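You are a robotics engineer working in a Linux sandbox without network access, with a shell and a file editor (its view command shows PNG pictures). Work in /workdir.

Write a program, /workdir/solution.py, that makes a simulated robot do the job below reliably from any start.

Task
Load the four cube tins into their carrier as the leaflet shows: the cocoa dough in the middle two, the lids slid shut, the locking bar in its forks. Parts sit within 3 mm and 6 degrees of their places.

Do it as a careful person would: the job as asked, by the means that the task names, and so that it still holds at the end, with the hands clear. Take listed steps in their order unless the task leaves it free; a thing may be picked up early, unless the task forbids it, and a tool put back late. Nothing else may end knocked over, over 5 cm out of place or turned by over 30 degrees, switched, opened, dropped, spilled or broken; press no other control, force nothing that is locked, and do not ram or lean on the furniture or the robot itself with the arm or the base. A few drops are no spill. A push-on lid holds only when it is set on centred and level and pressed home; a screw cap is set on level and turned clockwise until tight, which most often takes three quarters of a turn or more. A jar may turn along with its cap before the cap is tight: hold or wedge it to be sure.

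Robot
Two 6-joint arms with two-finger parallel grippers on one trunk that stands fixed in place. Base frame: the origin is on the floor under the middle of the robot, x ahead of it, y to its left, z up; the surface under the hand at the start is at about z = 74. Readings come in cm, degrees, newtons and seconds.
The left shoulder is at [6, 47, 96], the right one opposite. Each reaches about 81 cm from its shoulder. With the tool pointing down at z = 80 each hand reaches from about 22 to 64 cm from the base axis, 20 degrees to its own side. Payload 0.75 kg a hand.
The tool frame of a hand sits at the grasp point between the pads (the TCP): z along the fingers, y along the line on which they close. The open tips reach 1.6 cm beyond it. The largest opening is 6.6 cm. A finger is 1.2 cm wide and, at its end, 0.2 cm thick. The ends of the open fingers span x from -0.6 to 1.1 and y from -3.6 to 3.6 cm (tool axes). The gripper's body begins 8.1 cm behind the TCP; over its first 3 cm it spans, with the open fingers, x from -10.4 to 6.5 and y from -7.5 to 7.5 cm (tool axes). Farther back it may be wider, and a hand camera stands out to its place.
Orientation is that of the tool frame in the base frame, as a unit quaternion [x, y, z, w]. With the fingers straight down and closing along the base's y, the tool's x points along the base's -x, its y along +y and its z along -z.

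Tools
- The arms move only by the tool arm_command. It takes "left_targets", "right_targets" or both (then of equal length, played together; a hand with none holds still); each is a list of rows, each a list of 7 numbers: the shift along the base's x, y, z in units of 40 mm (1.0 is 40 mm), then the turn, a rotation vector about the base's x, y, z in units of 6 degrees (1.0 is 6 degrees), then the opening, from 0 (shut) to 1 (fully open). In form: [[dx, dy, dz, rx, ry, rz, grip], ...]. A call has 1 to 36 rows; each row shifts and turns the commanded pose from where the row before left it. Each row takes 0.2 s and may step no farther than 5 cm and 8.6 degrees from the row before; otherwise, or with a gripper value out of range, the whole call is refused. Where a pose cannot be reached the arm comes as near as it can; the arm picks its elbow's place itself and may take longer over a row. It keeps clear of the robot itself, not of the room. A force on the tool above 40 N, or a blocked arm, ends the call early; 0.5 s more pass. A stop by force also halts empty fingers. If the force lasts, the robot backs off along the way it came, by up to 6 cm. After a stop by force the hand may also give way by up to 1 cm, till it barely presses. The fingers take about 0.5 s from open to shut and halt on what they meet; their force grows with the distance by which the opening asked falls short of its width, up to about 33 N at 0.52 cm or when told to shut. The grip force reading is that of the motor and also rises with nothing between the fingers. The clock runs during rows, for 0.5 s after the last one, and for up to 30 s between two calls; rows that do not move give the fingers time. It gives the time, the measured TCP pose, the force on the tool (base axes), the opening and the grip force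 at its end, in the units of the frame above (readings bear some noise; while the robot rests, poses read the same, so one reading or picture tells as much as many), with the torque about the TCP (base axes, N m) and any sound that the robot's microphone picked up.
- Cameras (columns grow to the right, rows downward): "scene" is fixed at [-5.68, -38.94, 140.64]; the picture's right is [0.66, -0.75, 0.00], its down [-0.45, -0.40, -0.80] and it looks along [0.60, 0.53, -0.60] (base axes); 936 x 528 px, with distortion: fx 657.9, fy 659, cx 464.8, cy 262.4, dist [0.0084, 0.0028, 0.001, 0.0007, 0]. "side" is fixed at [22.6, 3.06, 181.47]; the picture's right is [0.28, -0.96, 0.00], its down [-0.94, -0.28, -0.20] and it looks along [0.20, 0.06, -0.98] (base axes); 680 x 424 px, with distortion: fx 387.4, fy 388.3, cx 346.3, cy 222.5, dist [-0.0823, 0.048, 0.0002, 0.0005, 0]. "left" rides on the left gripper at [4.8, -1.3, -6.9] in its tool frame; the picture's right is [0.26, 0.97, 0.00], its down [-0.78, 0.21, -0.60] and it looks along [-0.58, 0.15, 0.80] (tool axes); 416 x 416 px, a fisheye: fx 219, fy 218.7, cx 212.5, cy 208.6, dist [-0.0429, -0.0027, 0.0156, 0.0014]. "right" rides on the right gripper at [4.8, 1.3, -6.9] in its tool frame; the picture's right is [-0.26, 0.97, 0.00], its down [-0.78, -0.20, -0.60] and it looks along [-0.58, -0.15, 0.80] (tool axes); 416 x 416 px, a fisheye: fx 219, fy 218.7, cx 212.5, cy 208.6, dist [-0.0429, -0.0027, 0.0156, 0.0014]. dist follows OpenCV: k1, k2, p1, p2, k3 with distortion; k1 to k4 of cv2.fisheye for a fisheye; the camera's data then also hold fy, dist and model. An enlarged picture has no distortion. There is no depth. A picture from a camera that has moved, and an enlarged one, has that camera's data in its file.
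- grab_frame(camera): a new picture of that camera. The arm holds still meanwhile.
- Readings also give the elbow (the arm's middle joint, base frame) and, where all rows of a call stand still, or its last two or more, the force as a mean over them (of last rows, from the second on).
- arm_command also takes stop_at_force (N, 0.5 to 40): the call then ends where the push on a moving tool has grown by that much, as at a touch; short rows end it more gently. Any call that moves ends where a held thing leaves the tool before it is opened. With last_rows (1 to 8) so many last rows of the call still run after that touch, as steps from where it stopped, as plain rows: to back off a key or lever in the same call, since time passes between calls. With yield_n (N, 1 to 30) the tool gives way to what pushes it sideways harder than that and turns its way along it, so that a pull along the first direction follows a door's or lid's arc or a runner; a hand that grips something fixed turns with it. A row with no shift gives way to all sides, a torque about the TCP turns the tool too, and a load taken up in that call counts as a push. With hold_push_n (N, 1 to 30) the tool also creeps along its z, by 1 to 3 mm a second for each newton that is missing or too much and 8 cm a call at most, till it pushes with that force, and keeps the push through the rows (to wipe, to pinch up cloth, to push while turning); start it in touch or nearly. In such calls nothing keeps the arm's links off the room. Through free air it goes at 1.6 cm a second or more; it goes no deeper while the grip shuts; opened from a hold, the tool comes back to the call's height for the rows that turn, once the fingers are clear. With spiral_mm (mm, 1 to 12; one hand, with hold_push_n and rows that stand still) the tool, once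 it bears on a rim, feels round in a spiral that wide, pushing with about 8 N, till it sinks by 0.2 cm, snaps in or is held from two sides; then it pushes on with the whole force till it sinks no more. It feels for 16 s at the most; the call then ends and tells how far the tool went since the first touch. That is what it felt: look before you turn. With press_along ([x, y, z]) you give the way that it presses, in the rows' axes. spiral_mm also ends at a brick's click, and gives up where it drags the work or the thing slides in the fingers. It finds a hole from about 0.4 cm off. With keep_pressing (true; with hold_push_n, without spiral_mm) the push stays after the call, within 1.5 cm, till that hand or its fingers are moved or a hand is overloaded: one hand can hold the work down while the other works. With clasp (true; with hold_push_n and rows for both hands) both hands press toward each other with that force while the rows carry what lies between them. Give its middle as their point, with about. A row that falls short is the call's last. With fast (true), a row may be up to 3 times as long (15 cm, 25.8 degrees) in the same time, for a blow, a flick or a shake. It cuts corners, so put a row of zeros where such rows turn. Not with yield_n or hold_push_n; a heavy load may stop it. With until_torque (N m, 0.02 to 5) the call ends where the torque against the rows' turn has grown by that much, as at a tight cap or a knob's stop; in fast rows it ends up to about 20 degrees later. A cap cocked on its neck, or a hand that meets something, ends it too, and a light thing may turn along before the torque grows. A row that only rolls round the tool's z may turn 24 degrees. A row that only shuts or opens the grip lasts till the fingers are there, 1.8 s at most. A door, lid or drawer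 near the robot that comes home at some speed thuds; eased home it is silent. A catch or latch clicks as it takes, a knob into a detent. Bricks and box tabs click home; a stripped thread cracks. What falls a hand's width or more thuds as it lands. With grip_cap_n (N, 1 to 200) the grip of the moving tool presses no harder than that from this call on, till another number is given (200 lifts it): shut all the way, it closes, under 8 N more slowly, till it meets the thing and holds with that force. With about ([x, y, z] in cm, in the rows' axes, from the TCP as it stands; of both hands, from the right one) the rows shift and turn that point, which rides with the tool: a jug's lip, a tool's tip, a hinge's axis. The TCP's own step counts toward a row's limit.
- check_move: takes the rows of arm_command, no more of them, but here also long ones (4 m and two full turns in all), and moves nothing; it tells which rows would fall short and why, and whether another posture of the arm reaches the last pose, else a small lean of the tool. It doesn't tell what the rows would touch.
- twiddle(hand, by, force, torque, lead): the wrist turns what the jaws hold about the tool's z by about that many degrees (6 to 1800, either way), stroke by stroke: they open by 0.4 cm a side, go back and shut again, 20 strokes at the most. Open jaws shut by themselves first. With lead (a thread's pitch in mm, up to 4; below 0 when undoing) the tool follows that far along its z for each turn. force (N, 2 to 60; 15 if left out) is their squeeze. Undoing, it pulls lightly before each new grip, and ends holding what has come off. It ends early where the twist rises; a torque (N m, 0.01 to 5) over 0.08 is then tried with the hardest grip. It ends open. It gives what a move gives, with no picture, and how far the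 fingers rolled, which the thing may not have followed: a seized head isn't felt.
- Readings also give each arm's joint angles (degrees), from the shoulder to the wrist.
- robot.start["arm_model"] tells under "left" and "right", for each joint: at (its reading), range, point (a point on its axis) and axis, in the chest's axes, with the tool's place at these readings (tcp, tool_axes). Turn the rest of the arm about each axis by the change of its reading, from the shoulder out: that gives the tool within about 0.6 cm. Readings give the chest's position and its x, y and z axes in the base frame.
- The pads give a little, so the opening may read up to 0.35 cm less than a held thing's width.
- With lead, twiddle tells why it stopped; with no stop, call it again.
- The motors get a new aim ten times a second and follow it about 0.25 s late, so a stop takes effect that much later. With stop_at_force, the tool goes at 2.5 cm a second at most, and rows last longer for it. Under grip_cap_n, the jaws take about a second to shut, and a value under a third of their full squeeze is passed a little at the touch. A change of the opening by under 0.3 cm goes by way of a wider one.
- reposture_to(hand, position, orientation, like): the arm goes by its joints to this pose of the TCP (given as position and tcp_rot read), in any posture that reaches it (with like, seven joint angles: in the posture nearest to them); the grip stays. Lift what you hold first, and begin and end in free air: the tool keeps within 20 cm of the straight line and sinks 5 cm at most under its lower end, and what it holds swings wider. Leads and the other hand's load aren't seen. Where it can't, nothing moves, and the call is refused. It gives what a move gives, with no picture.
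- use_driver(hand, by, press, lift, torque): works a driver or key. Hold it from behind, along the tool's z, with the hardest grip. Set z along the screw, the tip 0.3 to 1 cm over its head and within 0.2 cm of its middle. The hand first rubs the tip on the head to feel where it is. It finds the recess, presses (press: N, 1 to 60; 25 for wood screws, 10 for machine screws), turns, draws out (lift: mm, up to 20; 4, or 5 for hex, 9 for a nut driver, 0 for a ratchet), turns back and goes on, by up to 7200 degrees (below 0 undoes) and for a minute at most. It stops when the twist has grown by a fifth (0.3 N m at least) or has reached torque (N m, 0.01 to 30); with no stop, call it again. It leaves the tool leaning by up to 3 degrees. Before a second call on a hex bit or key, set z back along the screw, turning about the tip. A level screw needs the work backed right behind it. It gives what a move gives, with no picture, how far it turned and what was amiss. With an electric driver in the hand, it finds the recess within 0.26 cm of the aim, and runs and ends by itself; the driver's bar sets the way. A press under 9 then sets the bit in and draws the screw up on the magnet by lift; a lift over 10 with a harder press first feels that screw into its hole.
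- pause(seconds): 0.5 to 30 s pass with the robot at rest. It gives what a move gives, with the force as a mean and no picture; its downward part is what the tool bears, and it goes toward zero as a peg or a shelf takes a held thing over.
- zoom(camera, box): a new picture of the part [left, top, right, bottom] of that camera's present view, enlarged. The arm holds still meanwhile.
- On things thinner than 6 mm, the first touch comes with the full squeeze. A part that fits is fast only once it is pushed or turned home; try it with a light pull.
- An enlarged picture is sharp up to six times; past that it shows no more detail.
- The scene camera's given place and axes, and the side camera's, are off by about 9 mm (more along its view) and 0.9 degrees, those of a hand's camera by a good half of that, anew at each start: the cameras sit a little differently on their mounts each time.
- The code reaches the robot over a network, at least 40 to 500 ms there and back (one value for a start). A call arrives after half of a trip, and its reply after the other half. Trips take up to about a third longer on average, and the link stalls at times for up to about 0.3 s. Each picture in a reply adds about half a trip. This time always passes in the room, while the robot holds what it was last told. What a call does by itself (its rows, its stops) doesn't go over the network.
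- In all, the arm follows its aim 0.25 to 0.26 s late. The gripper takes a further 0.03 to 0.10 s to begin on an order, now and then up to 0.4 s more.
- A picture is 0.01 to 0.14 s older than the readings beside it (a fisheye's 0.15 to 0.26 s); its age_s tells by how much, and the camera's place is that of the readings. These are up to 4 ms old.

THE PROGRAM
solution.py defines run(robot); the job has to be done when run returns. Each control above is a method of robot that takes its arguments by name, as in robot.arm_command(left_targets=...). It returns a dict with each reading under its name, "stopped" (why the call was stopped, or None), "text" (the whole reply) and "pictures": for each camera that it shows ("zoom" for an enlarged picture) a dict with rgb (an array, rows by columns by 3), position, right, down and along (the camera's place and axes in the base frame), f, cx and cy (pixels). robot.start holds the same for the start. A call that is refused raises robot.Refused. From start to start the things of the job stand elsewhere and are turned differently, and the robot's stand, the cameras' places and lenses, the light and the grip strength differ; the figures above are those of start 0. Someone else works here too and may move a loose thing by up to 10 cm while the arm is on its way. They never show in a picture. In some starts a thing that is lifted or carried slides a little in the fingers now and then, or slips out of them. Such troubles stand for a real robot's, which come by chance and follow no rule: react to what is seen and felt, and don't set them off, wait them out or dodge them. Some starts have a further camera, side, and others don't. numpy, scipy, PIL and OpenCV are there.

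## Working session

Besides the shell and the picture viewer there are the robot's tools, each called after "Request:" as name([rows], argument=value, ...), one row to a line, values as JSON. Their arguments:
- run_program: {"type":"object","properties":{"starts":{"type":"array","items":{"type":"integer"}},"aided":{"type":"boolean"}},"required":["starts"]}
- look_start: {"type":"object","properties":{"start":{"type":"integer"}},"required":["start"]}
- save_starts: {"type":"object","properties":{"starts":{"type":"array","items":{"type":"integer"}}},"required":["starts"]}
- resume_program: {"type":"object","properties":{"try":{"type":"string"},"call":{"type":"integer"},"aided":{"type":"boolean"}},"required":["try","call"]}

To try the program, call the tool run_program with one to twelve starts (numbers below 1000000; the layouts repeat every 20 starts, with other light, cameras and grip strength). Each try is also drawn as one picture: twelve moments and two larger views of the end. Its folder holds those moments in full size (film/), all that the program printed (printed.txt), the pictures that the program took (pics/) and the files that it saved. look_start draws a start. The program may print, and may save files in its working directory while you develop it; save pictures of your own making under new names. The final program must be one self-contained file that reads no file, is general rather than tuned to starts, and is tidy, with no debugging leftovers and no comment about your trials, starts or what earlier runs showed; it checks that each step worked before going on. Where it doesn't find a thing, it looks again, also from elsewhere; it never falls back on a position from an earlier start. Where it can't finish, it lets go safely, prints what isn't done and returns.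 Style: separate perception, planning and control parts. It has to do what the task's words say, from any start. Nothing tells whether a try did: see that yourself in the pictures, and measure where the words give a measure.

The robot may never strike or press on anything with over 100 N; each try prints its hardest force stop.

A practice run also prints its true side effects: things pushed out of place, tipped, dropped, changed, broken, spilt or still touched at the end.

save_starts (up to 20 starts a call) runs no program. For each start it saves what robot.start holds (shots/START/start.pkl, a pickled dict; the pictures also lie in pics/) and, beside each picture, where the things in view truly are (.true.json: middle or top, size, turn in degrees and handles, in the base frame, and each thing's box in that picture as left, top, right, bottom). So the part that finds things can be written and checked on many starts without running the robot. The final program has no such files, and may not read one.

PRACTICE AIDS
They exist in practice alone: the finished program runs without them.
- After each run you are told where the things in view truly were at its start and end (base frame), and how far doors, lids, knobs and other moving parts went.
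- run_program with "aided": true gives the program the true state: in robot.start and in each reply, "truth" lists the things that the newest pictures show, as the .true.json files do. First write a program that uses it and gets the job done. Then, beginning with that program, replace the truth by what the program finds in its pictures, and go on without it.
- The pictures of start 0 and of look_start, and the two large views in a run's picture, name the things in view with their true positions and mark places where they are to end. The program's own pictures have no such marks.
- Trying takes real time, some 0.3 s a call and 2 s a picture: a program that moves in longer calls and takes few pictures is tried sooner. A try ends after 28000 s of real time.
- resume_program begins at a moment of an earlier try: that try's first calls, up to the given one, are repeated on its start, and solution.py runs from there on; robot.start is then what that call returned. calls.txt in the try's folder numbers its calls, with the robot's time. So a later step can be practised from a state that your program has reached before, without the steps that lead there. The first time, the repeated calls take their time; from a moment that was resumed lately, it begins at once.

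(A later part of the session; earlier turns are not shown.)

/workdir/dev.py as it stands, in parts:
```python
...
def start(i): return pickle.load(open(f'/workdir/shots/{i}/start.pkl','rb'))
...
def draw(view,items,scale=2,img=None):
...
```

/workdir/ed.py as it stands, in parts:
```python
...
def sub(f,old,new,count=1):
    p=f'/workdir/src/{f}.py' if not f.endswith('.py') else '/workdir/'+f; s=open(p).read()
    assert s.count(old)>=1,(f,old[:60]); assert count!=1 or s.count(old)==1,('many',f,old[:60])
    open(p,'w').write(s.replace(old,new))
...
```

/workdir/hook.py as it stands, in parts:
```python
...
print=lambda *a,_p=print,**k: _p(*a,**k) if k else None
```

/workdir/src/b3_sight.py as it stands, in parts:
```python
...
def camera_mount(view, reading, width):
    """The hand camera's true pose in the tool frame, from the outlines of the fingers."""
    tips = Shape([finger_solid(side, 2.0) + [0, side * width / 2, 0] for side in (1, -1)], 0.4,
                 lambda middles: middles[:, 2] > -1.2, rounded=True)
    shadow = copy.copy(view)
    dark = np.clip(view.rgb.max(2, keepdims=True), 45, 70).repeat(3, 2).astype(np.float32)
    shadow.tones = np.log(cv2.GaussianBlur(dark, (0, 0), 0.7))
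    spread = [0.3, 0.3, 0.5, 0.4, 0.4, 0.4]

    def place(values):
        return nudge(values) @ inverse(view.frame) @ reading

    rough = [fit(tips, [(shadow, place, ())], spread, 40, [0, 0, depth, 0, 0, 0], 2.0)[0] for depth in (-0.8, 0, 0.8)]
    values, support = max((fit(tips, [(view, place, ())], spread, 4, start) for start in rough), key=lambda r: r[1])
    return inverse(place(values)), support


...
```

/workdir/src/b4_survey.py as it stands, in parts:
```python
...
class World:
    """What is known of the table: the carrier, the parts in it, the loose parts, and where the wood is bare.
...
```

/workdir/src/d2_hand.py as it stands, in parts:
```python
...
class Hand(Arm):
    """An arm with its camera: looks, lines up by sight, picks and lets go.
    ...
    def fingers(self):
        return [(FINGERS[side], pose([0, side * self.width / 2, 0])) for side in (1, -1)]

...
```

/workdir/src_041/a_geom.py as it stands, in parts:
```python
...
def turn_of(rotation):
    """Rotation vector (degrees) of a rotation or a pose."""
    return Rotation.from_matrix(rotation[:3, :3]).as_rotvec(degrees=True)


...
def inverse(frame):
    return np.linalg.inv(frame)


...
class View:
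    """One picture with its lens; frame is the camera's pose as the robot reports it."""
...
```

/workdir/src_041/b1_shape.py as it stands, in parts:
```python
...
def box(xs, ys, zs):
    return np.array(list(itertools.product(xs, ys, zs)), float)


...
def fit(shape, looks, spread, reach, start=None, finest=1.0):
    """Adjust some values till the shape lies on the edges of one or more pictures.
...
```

```bash
cd /workdir && export OMP_NUM_THREADS=1 OPENBLAS_NUM_THREADS=1; cat mont.py; cat > t71.py <<'E'
from lib import *
ims=[]
for n in sorted(map(int,os.listdir('shots'))):
    st=start(n)
    class R: start=st
    out=[]
    for side in ('left','right'):
        t=time.time(); h=Hand(R,side,World()); v=View(st['pictures'][side])
        nominal=inverse(h.reading)@v.frame
        d=inverse(nominal)@h.mount
        out.append(f'{side} {d[:3,3]} {turn_of(d)} {h.mount_support:.2f}')
        if h.mount_support<.88:
            ims.append(draw(v,[(s,inverse(h.mount)@f) for s,f in h.fingers()]))
    print(n,*out,round(time.time()-t,1))
Image.fromarray(np.hstack(ims[:3])).save('pics/a.png')
E
python3 t71.py
```

```text
import sys
from PIL import Image
import numpy as np
def mont(files,out,cols=3,h=None):
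    ims=[Image.open(f).convert('RGB') if isinstance(f,str) else Image.fromarray(f) for f in files]
    if h: ims=[i.resize((int(i.width*h/i.height),h),Image.LANCZOS) for i in ims]
    rows=[ims[i:i+cols] for i in range(0,len(ims),cols)]
    W=max(sum(i.width for i in r) for r in rows); H=sum(max(i.height for i in r) for r in rows)
    o=Image.new('RGB',(W,H)); y=0
    for r in rows:
        x=0
        for i in r: o.paste(i,(x,y)); x+=i.width
        y+=max(i.height for i in r)
    o.save(out)
if __name__=='__main__':
    mont(sys.argv[4:],sys.argv[1],int(sys.argv[2]),int(sys.argv[3]))
0 left [-0.21  0.08  0.46] [-0.04 -0.04 -0.00] 0.93 right [-0.10 -0.20  0.05] [ 0.12 -0.09  0.13] 0.92 0.1
1 left [-0.41  0.16  0.62] [ 0.01 -0.02 -0.57] 0.90 right [-0.16 -0.04 -0.46] [ 0.03 -0.10  0.27] 0.92 0.1
2 left [ 0.09 -0.06  0.13] [ 0.17  0.08 -0.32] 0.91 right [ 0.19  0.06  0.93] [-0.06  0.04  0.06] 0.93 0.1
3 left [-0.46  0.35 -0.01] [-0.11 -0.08 -0.12] 0.92 right [ 0.12  0.03 -0.02] [ 0.04 -0.01  0.27] 0.93 0.1
4 left [-0.06 -0.06 -0.49] [ 0.08  0.02 -0.15] 0.93 right [ 0.19 -0.35 -0.40] [ 0.11  0.04 -0.01] 0.92 0.1
5 left [-0.21  0.32  0.30] [-0.21 -0.13  0.21] 0.91 right [-0.22 -0.44  0.87] [ 0.04  0.00 -0.04] 0.93 0.1
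6 left [ 0.22 -0.19  0.83] [-0.02 -0.01  0.21] 0.92 right [ 0.11 -0.29 -0.41] [ 0.02  0.01 -0.06] 0.93 0.1
7 left [ 0.66 -0.06  0.79] [ 0.02  0.21  0.26] 0.93 right [-0.25 -0.24 -0.29] [ 0.06 -0.11  0.31] 0.92 0.1
8 left [-0.27  0.35 -0.23] [-0.11 -0.04  0.01] 0.92 right [ 0.41 -0.29  0.71] [ 0.07  0.15  0.07] 0.93 0.1
9 left [ 0.13 -0.02 -0.26] [ 0.04  0.06 -0.14] 0.93 right [-0.25 -0.01  0.28] [ 0.06 -0.10  0.30] 0.93 0.1
10 left [-0.34  0.01 -0.43] [-0.14 -0.11  0.57] 0.85 right [-0.16 -0.42 -0.31] [ 0.14 -0.04 -0.10] 0.93 0.1
11 left [ 0.02  0.12  0.93] [-0.13  0.07 -0.22] 0.91 right [ 0.17  0.06 -0.03] [ 0.09  0.03  0.16] 0.91 0.1
12 left [ 0.01 -0.07 -0.71] [ 0.01  0.03 -0.15] 0.93 right [-0.76 -0.02 -0.25] [-0.02 -0.20 -0.10] 0.93 0.1
13 left [ 0.14 -0.09 -0.53] [ 0.09  0.10 -0.25] 0.90 right [-0.13  0.07 -0.34] [-0.04 -0.03 -0.15] 0.93 0.1
14 left [-0.12 -0.47  0.10] [ 0.13 -0.04  0.09] 0.93 right [ 0.33 -0.54 -0.04] [ 0.17  0.07  0.43] 0.91 0.1
15 left [ 0.07 -0.30 -0.16] [ 0.14  0.07 -0.36] 0.91 right [-0.25  0.19  0.42] [-0.04 -0.09  0.26] 0.93 0.1
16 left [-0.25 -0.67  0.01] [ 0.21 -0.08 -0.40] 0.89 right [ 0.03  0.20 -0.37] [-0.11  0.04 -0.36] 0.92 0.1
17 left [ 0.54 -0.02 -0.09] [-0.04  0.18  0.01] 0.93 right [ 0.28  0.37 -1.18] [-0.11  0.04 -0.05] 0.92 0.1
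18 left [-0.22  0.06  0.05] [-0.09 -0.06  0.17] 0.92 right [-0.09  0.83  0.04] [-0.17 -0.12  0.33] 0.91 0.1
19 left [-0.12 -0.22  0.93] [ 0.06 -0.02  0.02] 0.93 right [-0.22 -0.13  0.08] [-0.03 -0.11 -0.05] 0.91 0.1
34 left [-0.41  0.42  0.81] [ 0.02 -0.03 -0.40] 0.46 right [-0.26 -0.18  0.36] [-0.02 -0.05 -0.10] 0.93 0.1
38 left [-0.27 -0.31  1.60] [ 0.07 -0.08 -0.14] 0.87 right [ 0.16  0.17 -0.26] [-0.09  0.06 -0.20] 0.92 0.1
42 left [ 0.76 -0.09 -0.09] [-0.07  0.20  0.24] 0.88 right [ 0.04 -0.03 -0.01] [ 0.04 -0.01  0.27] 0.93 0.1
50 left [-0.68 -0.51  0.82] [ 0.12 -0.25  0.06] 0.93 right [-0.05 -0.09 -0.12] [-0.01 -0.04  0.21] 0.92 0.1
100 left [ 0.35  0.09  0.45] [ 0.01  0.15  0.19] 0.92 right [-0.15 -0.20  0.21] [ 0.04 -0.07  0.16] 0.93 0.1
101 left [ 0.30 -0.05 -0.31] [-0.09  0.08  0.09] 0.90 right [-0.03  0.01 -0.55] [ 0.04 -0.03  0.17] 0.93 0.1
102 left [ 0.17 -0.19  1.01] [ 0.03  0.07 -0.01] 0.93 right [-0.36 -0.28 -1.14] [ 0.09 -0.13 -0.02] 0.92 0.1
103 left [ 0.32  0.19 -0.54] [-0.01  0.13 -0.14] 0.90 right [-0.53 -0.14 -0.44] [-0.00 -0.17 -0.01] 0.93 0.1
104 left [-0.02  0.36  0.14] [-0.07  0.04 -0.21] 0.92 right [ 0.04  0.30 -0.29] [-0.06  0.01  0.26] 0.90 0.1
105 left [-0.21  0.03 -0.97] [-0.01 -0.10  0.16] 0.85 right [ 0.12  0.15  0.25] [-0.07  0.04  0.00] 0.93 0.1
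106 left [-0.42 -0.25 -0.40] [ 0.13 -0.14  0.24] 0.92 right [-0.03 -0.01 -0.18] [-0.00  0.02  0.05] 0.92 0.1
107 left [-0.29  0.14  0.88] [-0.15 -0.05 -0.10] 0.91 right [ 0.27 -0.19 -0.32] [ 0.04  0.08  0.26] 0.92 0.0
108 left [ 0.16 -0.26  0.06] [ 0.03  0.04 -0.01] 0.93 right [-0.27 -0.83 -0.62] [ 0.19 -0.08  0.01] 0.93 0.1
109 left [ 0.28  0.14  1.16] [-0.07  0.11 -0.17] 0.92 right [-0.02  0.42 -0.33] [-0.13 -0.01  0.04] 0.92 0.1
110 left [ 0.02 -0.15  0.33] [ 0.13  0.03 -0.14] 0.90 right [-0.15 -0.08 -0.15] [-0.03 -0.05 -0.04] 0.92 0.1
111 left [-0.06 -0.38 -0.33] [ 0.10 -0.01 -0.11] 0.92 right [ 0.41 -0.31 -0.05] [ 0.11  0.12  0.24] 0.92 0.1
112 left [ 0.21  0.00  0.23] [-0.12  0.03  0.39] 0.92 right [ 0.51 -0.09 -1.15] [-0.04  0.15 -0.28] 0.92 0.1
113 left [-0.16 -0.35 -0.38] [ 0.10 -0.04 -0.03] 0.93 right [-0.09  0.32  1.59] [-0.32  0.01 -0.25] 0.86 0.1
114 left [ 0.43 -0.04 -0.29] [ 0.02  0.15 -0.02] 0.93 right [-0.05 -0.03  0.13] [-0.02  0.00 -0.01] 0.93 0.1
115 left [ 0.25  0.23 -0.15] [-0.10  0.07  0.11] 0.93 right [ 0.14 -0.43  0.61] [ 0.10  0.08 -0.30] 0.93 0.1
```

View /workdir/pics/a.png

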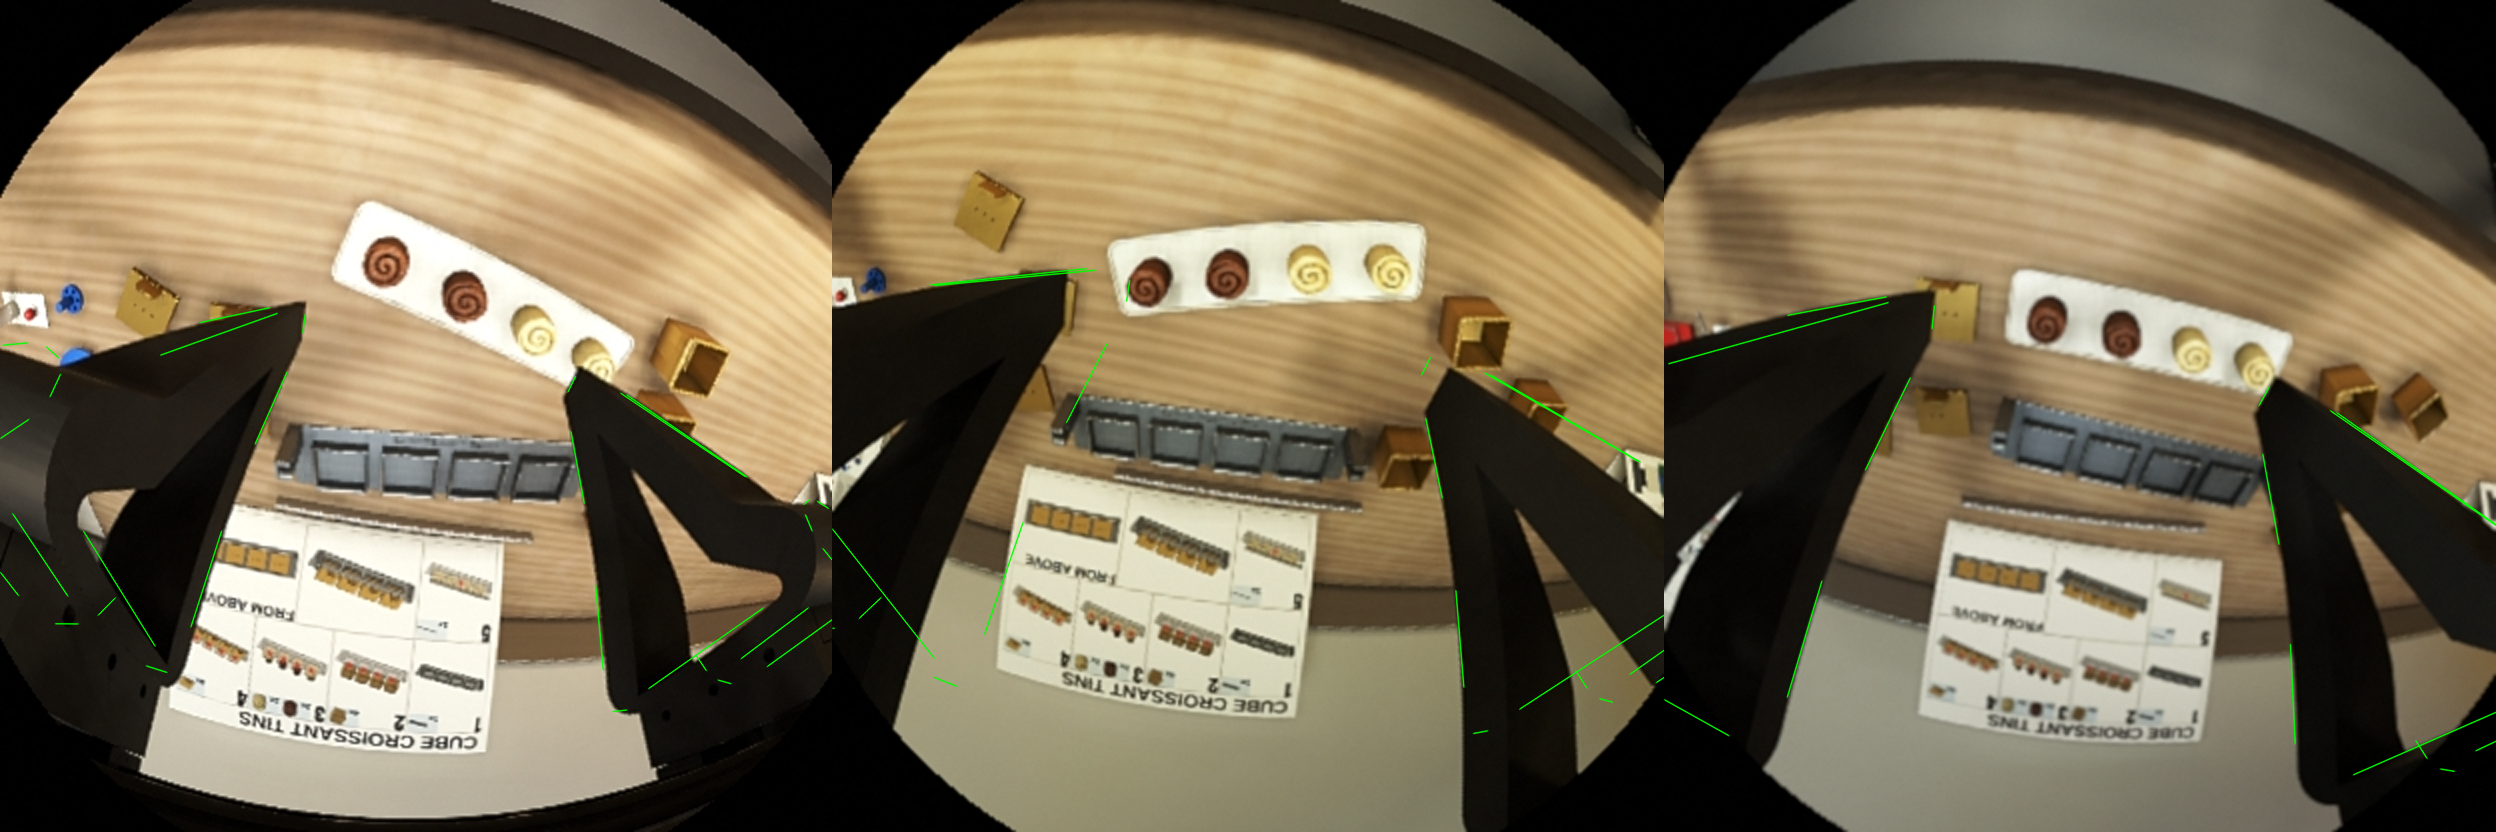

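```bash
cd /workdir && export OMP_NUM_THREADS=1 OPENBLAS_NUM_THREADS=1; cat ed.py; grep -n "mount_support" src/*; python3 - <<'E'
from ed import *
sub('b3_sight.py','''    spread = [0.3, 0.3, 0.5, 0.4, 0.4, 0.4]
''','''    spread = [0.35, 0.35, 0.8, 0.4, 0.4, 0.4]
''')
sub('b3_sight.py','''    rough = [fit(tips, [(shadow, place, ())], spread, 40, [0, 0, depth, 0, 0, 0], 2.0)[0] for depth in (-0.8, 0, 0.8)]
''','''    rough = [fit(tips, [(shadow, place, ())], spread, 40, [*shift, 0, 0, 0], 2.0)[0]
             for shift in box([-0.6, 0, 0.6], [-0.6, 0, 0.6], np.linspace(-2.4, 2.4, 7))]
''')
E
python3 t71.py
```

```text
import re,sys
def sub(f,old,new,count=1):
    p=f'/workdir/src/{f}.py' if not f.endswith('.py') else '/workdir/'+f; s=open(p).read()
    assert s.count(old)>=1,(f,old[:60]); assert count!=1 or s.count(old)==1,('many',f,old[:60])
    open(p,'w').write(s.replace(old,new))
def fn(f,name,new):
    """replace a def (or class) by name with new text ('' deletes)"""
    p=f'/workdir/src/{f}.py' if not f.endswith('.py') else '/workdir/'+f; L=open(p).read().split('\n')
    idx=[i for i,l in enumerate(L) if re.match(r'\s*(def|class) '+name+r'\b',l)]; assert len(idx)==1,(name,idx)
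    i=idx[0]; ind=len(L[i])-len(L[i].lstrip()); j=i+1
    while j<len(L) and (not L[j].strip() or len(L[j])-len(L[j].lstrip())>ind): j+=1
    k=j
    while not L[k-1].strip(): k-=1
    new=new.strip('\n')
    open(p,'w').write('\n'.join(L[:i]+(new.split('\n')+L[k:] if new else L[j:])))
src/d2_hand.py:16:        self.mount, self.mount_support = camera_mount(View(robot.start["pictures"][side]), self.reading, self.width)
0 left [-0.21  0.08  0.46] [-0.04 -0.04 -0.00] 0.93 right [-0.10 -0.20  0.05] [ 0.12 -0.09  0.13] 0.92 0.1
1 left [-0.41  0.16  0.62] [ 0.01 -0.02 -0.57] 0.90 right [-0.16 -0.04 -0.46] [ 0.03 -0.10  0.27] 0.92 0.1
2 left [ 0.09 -0.06  0.13] [ 0.17  0.08 -0.32] 0.91 right [ 0.19  0.06  0.93] [-0.06  0.04  0.06] 0.93 0.1
3 left [-0.46  0.35 -0.01] [-0.11 -0.08 -0.12] 0.92 right [ 0.12  0.03 -0.02] [ 0.04 -0.01  0.27] 0.93 0.1
4 left [-0.06 -0.06 -0.49] [ 0.08  0.02 -0.15] 0.93 right [ 0.19 -0.35 -0.40] [ 0.11  0.04 -0.01] 0.92 0.1
5 left [-0.21  0.32  0.30] [-0.21 -0.13  0.21] 0.91 right [-0.22 -0.44  0.87] [ 0.04  0.00 -0.04] 0.93 0.1
6 left [ 0.22 -0.19  0.83] [-0.02 -0.01  0.21] 0.92 right [ 0.11 -0.29 -0.41] [ 0.02  0.01 -0.06] 0.93 0.1
7 left [ 0.66 -0.06  0.79] [ 0.02  0.21  0.26] 0.93 right [-0.25 -0.24 -0.29] [ 0.06 -0.11  0.31] 0.92 0.1
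8 left [-0.27  0.35 -0.23] [-0.11 -0.04  0.01] 0.92 right [ 0.41 -0.29  0.71] [ 0.07  0.15  0.07] 0.93 0.1
9 left [ 0.13 -0.02 -0.26] [ 0.04  0.06 -0.14] 0.93 right [-0.25 -0.01  0.28] [ 0.06 -0.10  0.30] 0.93 0.1
10 left [-0.34  0.01 -0.43] [-0.14 -0.11  0.57] 0.85 right [-0.16 -0.42 -0.31] [ 0.14 -0.04 -0.10] 0.93 0.1
11 left [ 0.02  0.12  0.93] [-0.13  0.07 -0.22] 0.91 right [ 0.17  0.06 -0.03] [ 0.09  0.03  0.16] 0.91 0.1
12 left [ 0.01 -0.07 -0.71] [ 0.01  0.03 -0.15] 0.93 right [-0.76 -0.02 -0.25] [-0.02 -0.20 -0.10] 0.93 0.1
13 left [ 0.14 -0.09 -0.53] [ 0.09  0.10 -0.25] 0.90 right [-0.13  0.07 -0.34] [-0.04 -0.03 -0.15] 0.93 0.1
14 left [-0.12 -0.47  0.10] [ 0.13 -0.04  0.09] 0.93 right [ 0.33 -0.54 -0.04] [ 0.17  0.07  0.43] 0.91 0.1
15 left [ 0.07 -0.30 -0.16] [ 0.14  0.07 -0.36] 0.91 right [-0.25  0.19  0.42] [-0.04 -0.09  0.26] 0.93 0.1
16 left [-0.25 -0.67  0.01] [ 0.21 -0.08 -0.40] 0.89 right [ 0.03  0.20 -0.37] [-0.11  0.04 -0.36] 0.92 0.1
17 left [ 0.54 -0.02 -0.09] [-0.04  0.18  0.01] 0.93 right [ 0.28  0.37 -1.18] [-0.11  0.04 -0.05] 0.92 0.1
18 left [-0.22  0.06  0.05] [-0.09 -0.06  0.17] 0.92 right [-0.09  0.83  0.04] [-0.17 -0.12  0.33] 0.91 0.1
19 left [-0.12 -0.22  0.93] [ 0.06 -0.02  0.02] 0.93 right [-0.22 -0.13  0.08] [-0.03 -0.11 -0.05] 0.91 0.1
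34 left [-0.41  0.42  0.81] [ 0.02 -0.03 -0.40] 0.46 right [-0.26 -0.18  0.36] [-0.02 -0.05 -0.10] 0.93 0.1
38 left [-0.27 -0.31  1.60] [ 0.07 -0.08 -0.14] 0.87 right [ 0.16  0.17 -0.26] [-0.09  0.06 -0.20] 0.92 0.1
42 left [ 0.76 -0.09 -0.09] [-0.07  0.20  0.24] 0.88 right [ 0.04 -0.03 -0.01] [ 0.04 -0.01  0.27] 0.93 0.1
50 left [-0.68 -0.51  0.82] [ 0.12 -0.25  0.06] 0.93 right [-0.05 -0.09 -0.12] [-0.01 -0.04  0.21] 0.92 0.1
100 left [ 0.35  0.09  0.45] [ 0.01  0.15  0.19] 0.92 right [-0.15 -0.20  0.21] [ 0.04 -0.07  0.16] 0.93 0.1
101 left [ 0.30 -0.05 -0.31] [-0.09  0.08  0.09] 0.90 right [-0.03  0.01 -0.55] [ 0.04 -0.03  0.17] 0.93 0.1
102 left [ 0.17 -0.19  1.01] [ 0.03  0.07 -0.01] 0.93 right [-0.36 -0.28 -1.14] [ 0.09 -0.13 -0.02] 0.92 0.1
103 left [ 0.32  0.19 -0.54] [-0.01  0.13 -0.14] 0.90 right [-0.53 -0.14 -0.44] [-0.00 -0.17 -0.01] 0.93 0.1
104 left [-0.02  0.36  0.14] [-0.07  0.04 -0.21] 0.92 right [ 0.04  0.30 -0.29] [-0.06  0.01  0.26] 0.90 0.1
105 left [-0.21  0.03 -0.97] [-0.01 -0.10  0.16] 0.85 right [ 0.12  0.15  0.25] [-0.07  0.04  0.00] 0.93 0.1
106 left [-0.42 -0.25 -0.40] [ 0.13 -0.14  0.24] 0.92 right [-0.03 -0.01 -0.18] [-0.00  0.02  0.05] 0.92 0.1
107 left [-0.29  0.14  0.88] [-0.15 -0.05 -0.10] 0.91 right [ 0.27 -0.19 -0.32] [ 0.04  0.08  0.26] 0.92 0.1
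108 left [ 0.16 -0.26  0.06] [ 0.03  0.04 -0.01] 0.93 right [-0.27 -0.83 -0.62] [ 0.19 -0.08  0.01] 0.93 0.1
109 left [ 0.28  0.14  1.16] [-0.07  0.11 -0.17] 0.92 right [-0.02  0.42 -0.33] [-0.13 -0.01  0.04] 0.92 0.1
110 left [ 0.02 -0.15  0.33] [ 0.13  0.03 -0.14] 0.90 right [-0.15 -0.08 -0.15] [-0.03 -0.05 -0.04] 0.92 0.1
111 left [-0.06 -0.38 -0.33] [ 0.10 -0.01 -0.11] 0.92 right [ 0.41 -0.31 -0.05] [ 0.11  0.12  0.24] 0.92 0.1
112 left [ 0.21  0.00  0.23] [-0.12  0.03  0.39] 0.92 right [ 0.51 -0.09 -1.15] [-0.04  0.15 -0.28] 0.92 0.1
113 left [-0.16 -0.35 -0.38] [ 0.10 -0.04 -0.03] 0.93 right [-0.09  0.32  1.59] [-0.32  0.01 -0.25] 0.86 0.1
114 left [ 0.43 -0.04 -0.29] [ 0.02  0.15 -0.02] 0.93 right [-0.05 -0.03  0.13] [-0.02  0.00 -0.01] 0.93 0.1
115 left [ 0.25  0.23 -0.15] [-0.10  0.07  0.11] 0.93 right [ 0.14 -0.43  0.61] [ 0.10  0.08 -0.30] 0.93 0.1Traceback (most recent call last):
  File "<stdin>", line 2, in <module>
  File "/workdir/ed.py", line 3, in sub
    p=f'/workdir/src/{f}.py' if not f.endswith('.py') else '/workdir/'+f; s=open(p).read()
                                                                            ~~~~^^^
FileNotFoundError: [Errno 2] No such file or directory: '/workdir/b3_sight.py'
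```

View /workdir/pics/a.png

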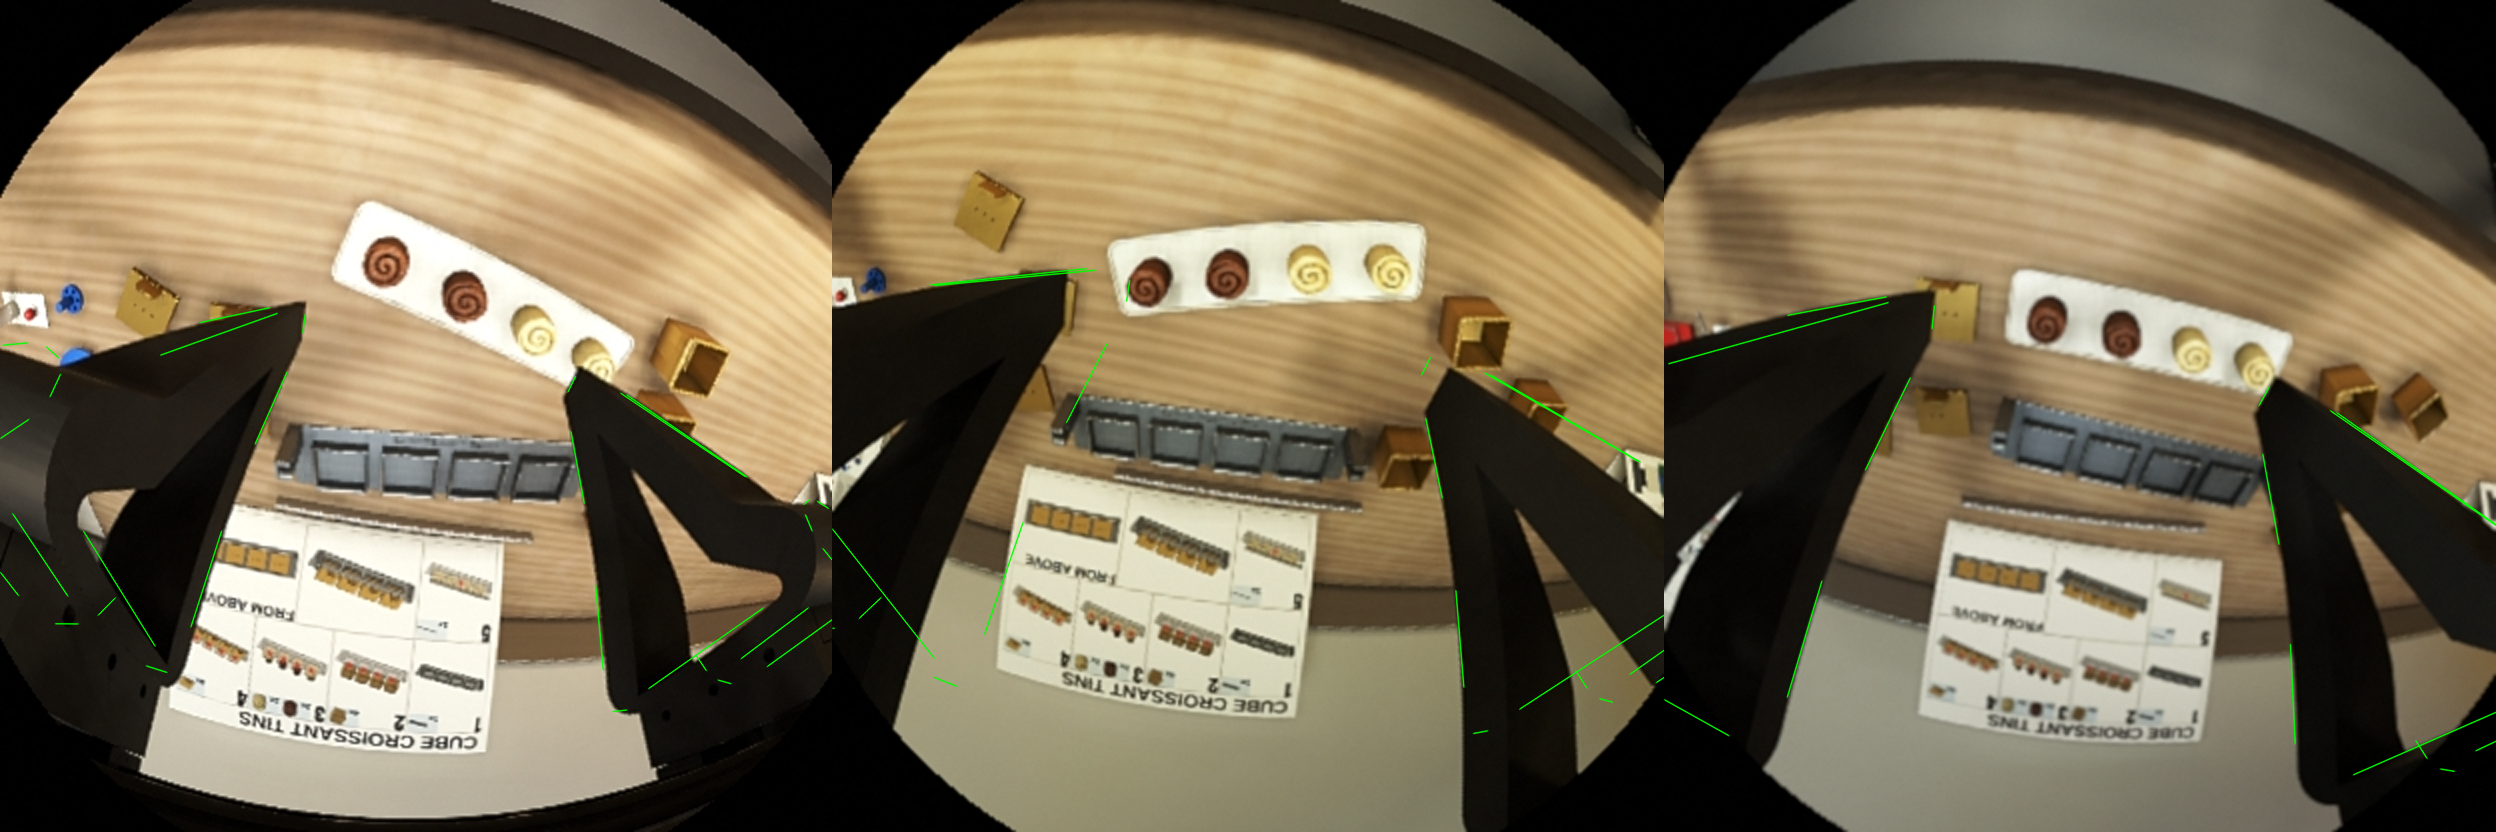

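```bash
cd /workdir && export OMP_NUM_THREADS=1 OPENBLAS_NUM_THREADS=1; python3 t71.py > m_old.txt; python3 - <<'E'
from ed import *
sub('b3_sight','''    spread = [0.3, 0.3, 0.5, 0.4, 0.4, 0.4]
''','''    spread = [0.35, 0.35, 0.8, 0.4, 0.4, 0.4]
''')
sub('b3_sight','''    rough = [fit(tips, [(shadow, place, ())], spread, 40, [0, 0, depth, 0, 0, 0], 2.0)[0] for depth in (-0.8, 0, 0.8)]
''','''    rough = [fit(tips, [(shadow, place, ())], spread, 40, [*shift, 0, 0, 0], 2.0)[0]
             for shift in box([-0.6, 0, 0.6], [-0.6, 0, 0.6], np.linspace(-2.4, 2.4, 7))]
''')
E
python3 t71.py > m_new.txt; python3 - <<'E'
import re,numpy as np
for a,b in zip(open('/workdir/m_old.txt'),open('/workdir/m_new.txt')):
    A,B=[np.array(list(map(float,re.findall(r'-?\d+\.?\d*',x)))) for x in (a,b)]
    if np.abs(A-B)[[1,2,3,8,9,10]].max()>.04 or min(B[7],B[14])<.88: print(a+b)
E
```

```text
10 left [-0.34  0.01 -0.43] [-0.14 -0.11  0.57] 0.85 right [-0.16 -0.42 -0.31] [ 0.14 -0.04 -0.10] 0.93 0.1
10 left [-0.34  0.01 -0.43] [-0.14 -0.09  0.57] 0.85 right [-0.16 -0.42 -0.32] [ 0.11 -0.03 -0.10] 0.93 0.7

34 left [-0.41  0.42  0.81] [ 0.02 -0.03 -0.40] 0.46 right [-0.26 -0.18  0.36] [-0.02 -0.05 -0.10] 0.93 0.1
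34 left [ 0.11 -0.25  2.62] [-0.09  0.12 -0.71] 0.89 right [-0.27 -0.18  0.37] [-0.03 -0.03 -0.10] 0.94 0.8

42 left [ 0.76 -0.09 -0.09] [-0.07  0.20  0.24] 0.88 right [ 0.04 -0.03 -0.01] [ 0.04 -0.01  0.27] 0.93 0.1
42 left [ 0.77 -0.09 -0.09] [-0.07  0.14  0.24] 0.87 right [ 0.04 -0.03 -0.01] [ 0.03 -0.02  0.27] 0.93 0.8

105 left [-0.21  0.03 -0.97] [-0.01 -0.10  0.16] 0.85 right [ 0.12  0.15  0.25] [-0.07  0.04  0.00] 0.93 0.1
105 left [-0.21  0.03 -0.99] [-0.02 -0.10  0.16] 0.85 right [ 0.12  0.15  0.25] [-0.06  0.03  0.00] 0.93 0.7

113 left [-0.16 -0.35 -0.38] [ 0.10 -0.04 -0.03] 0.93 right [-0.09  0.32  1.59] [-0.32  0.01 -0.25] 0.86 0.1
113 left [-0.16 -0.36 -0.39] [ 0.08 -0.03 -0.04] 0.93 right [-0.09  0.32  1.60] [-0.30  0.01 -0.25] 0.86 0.7
```

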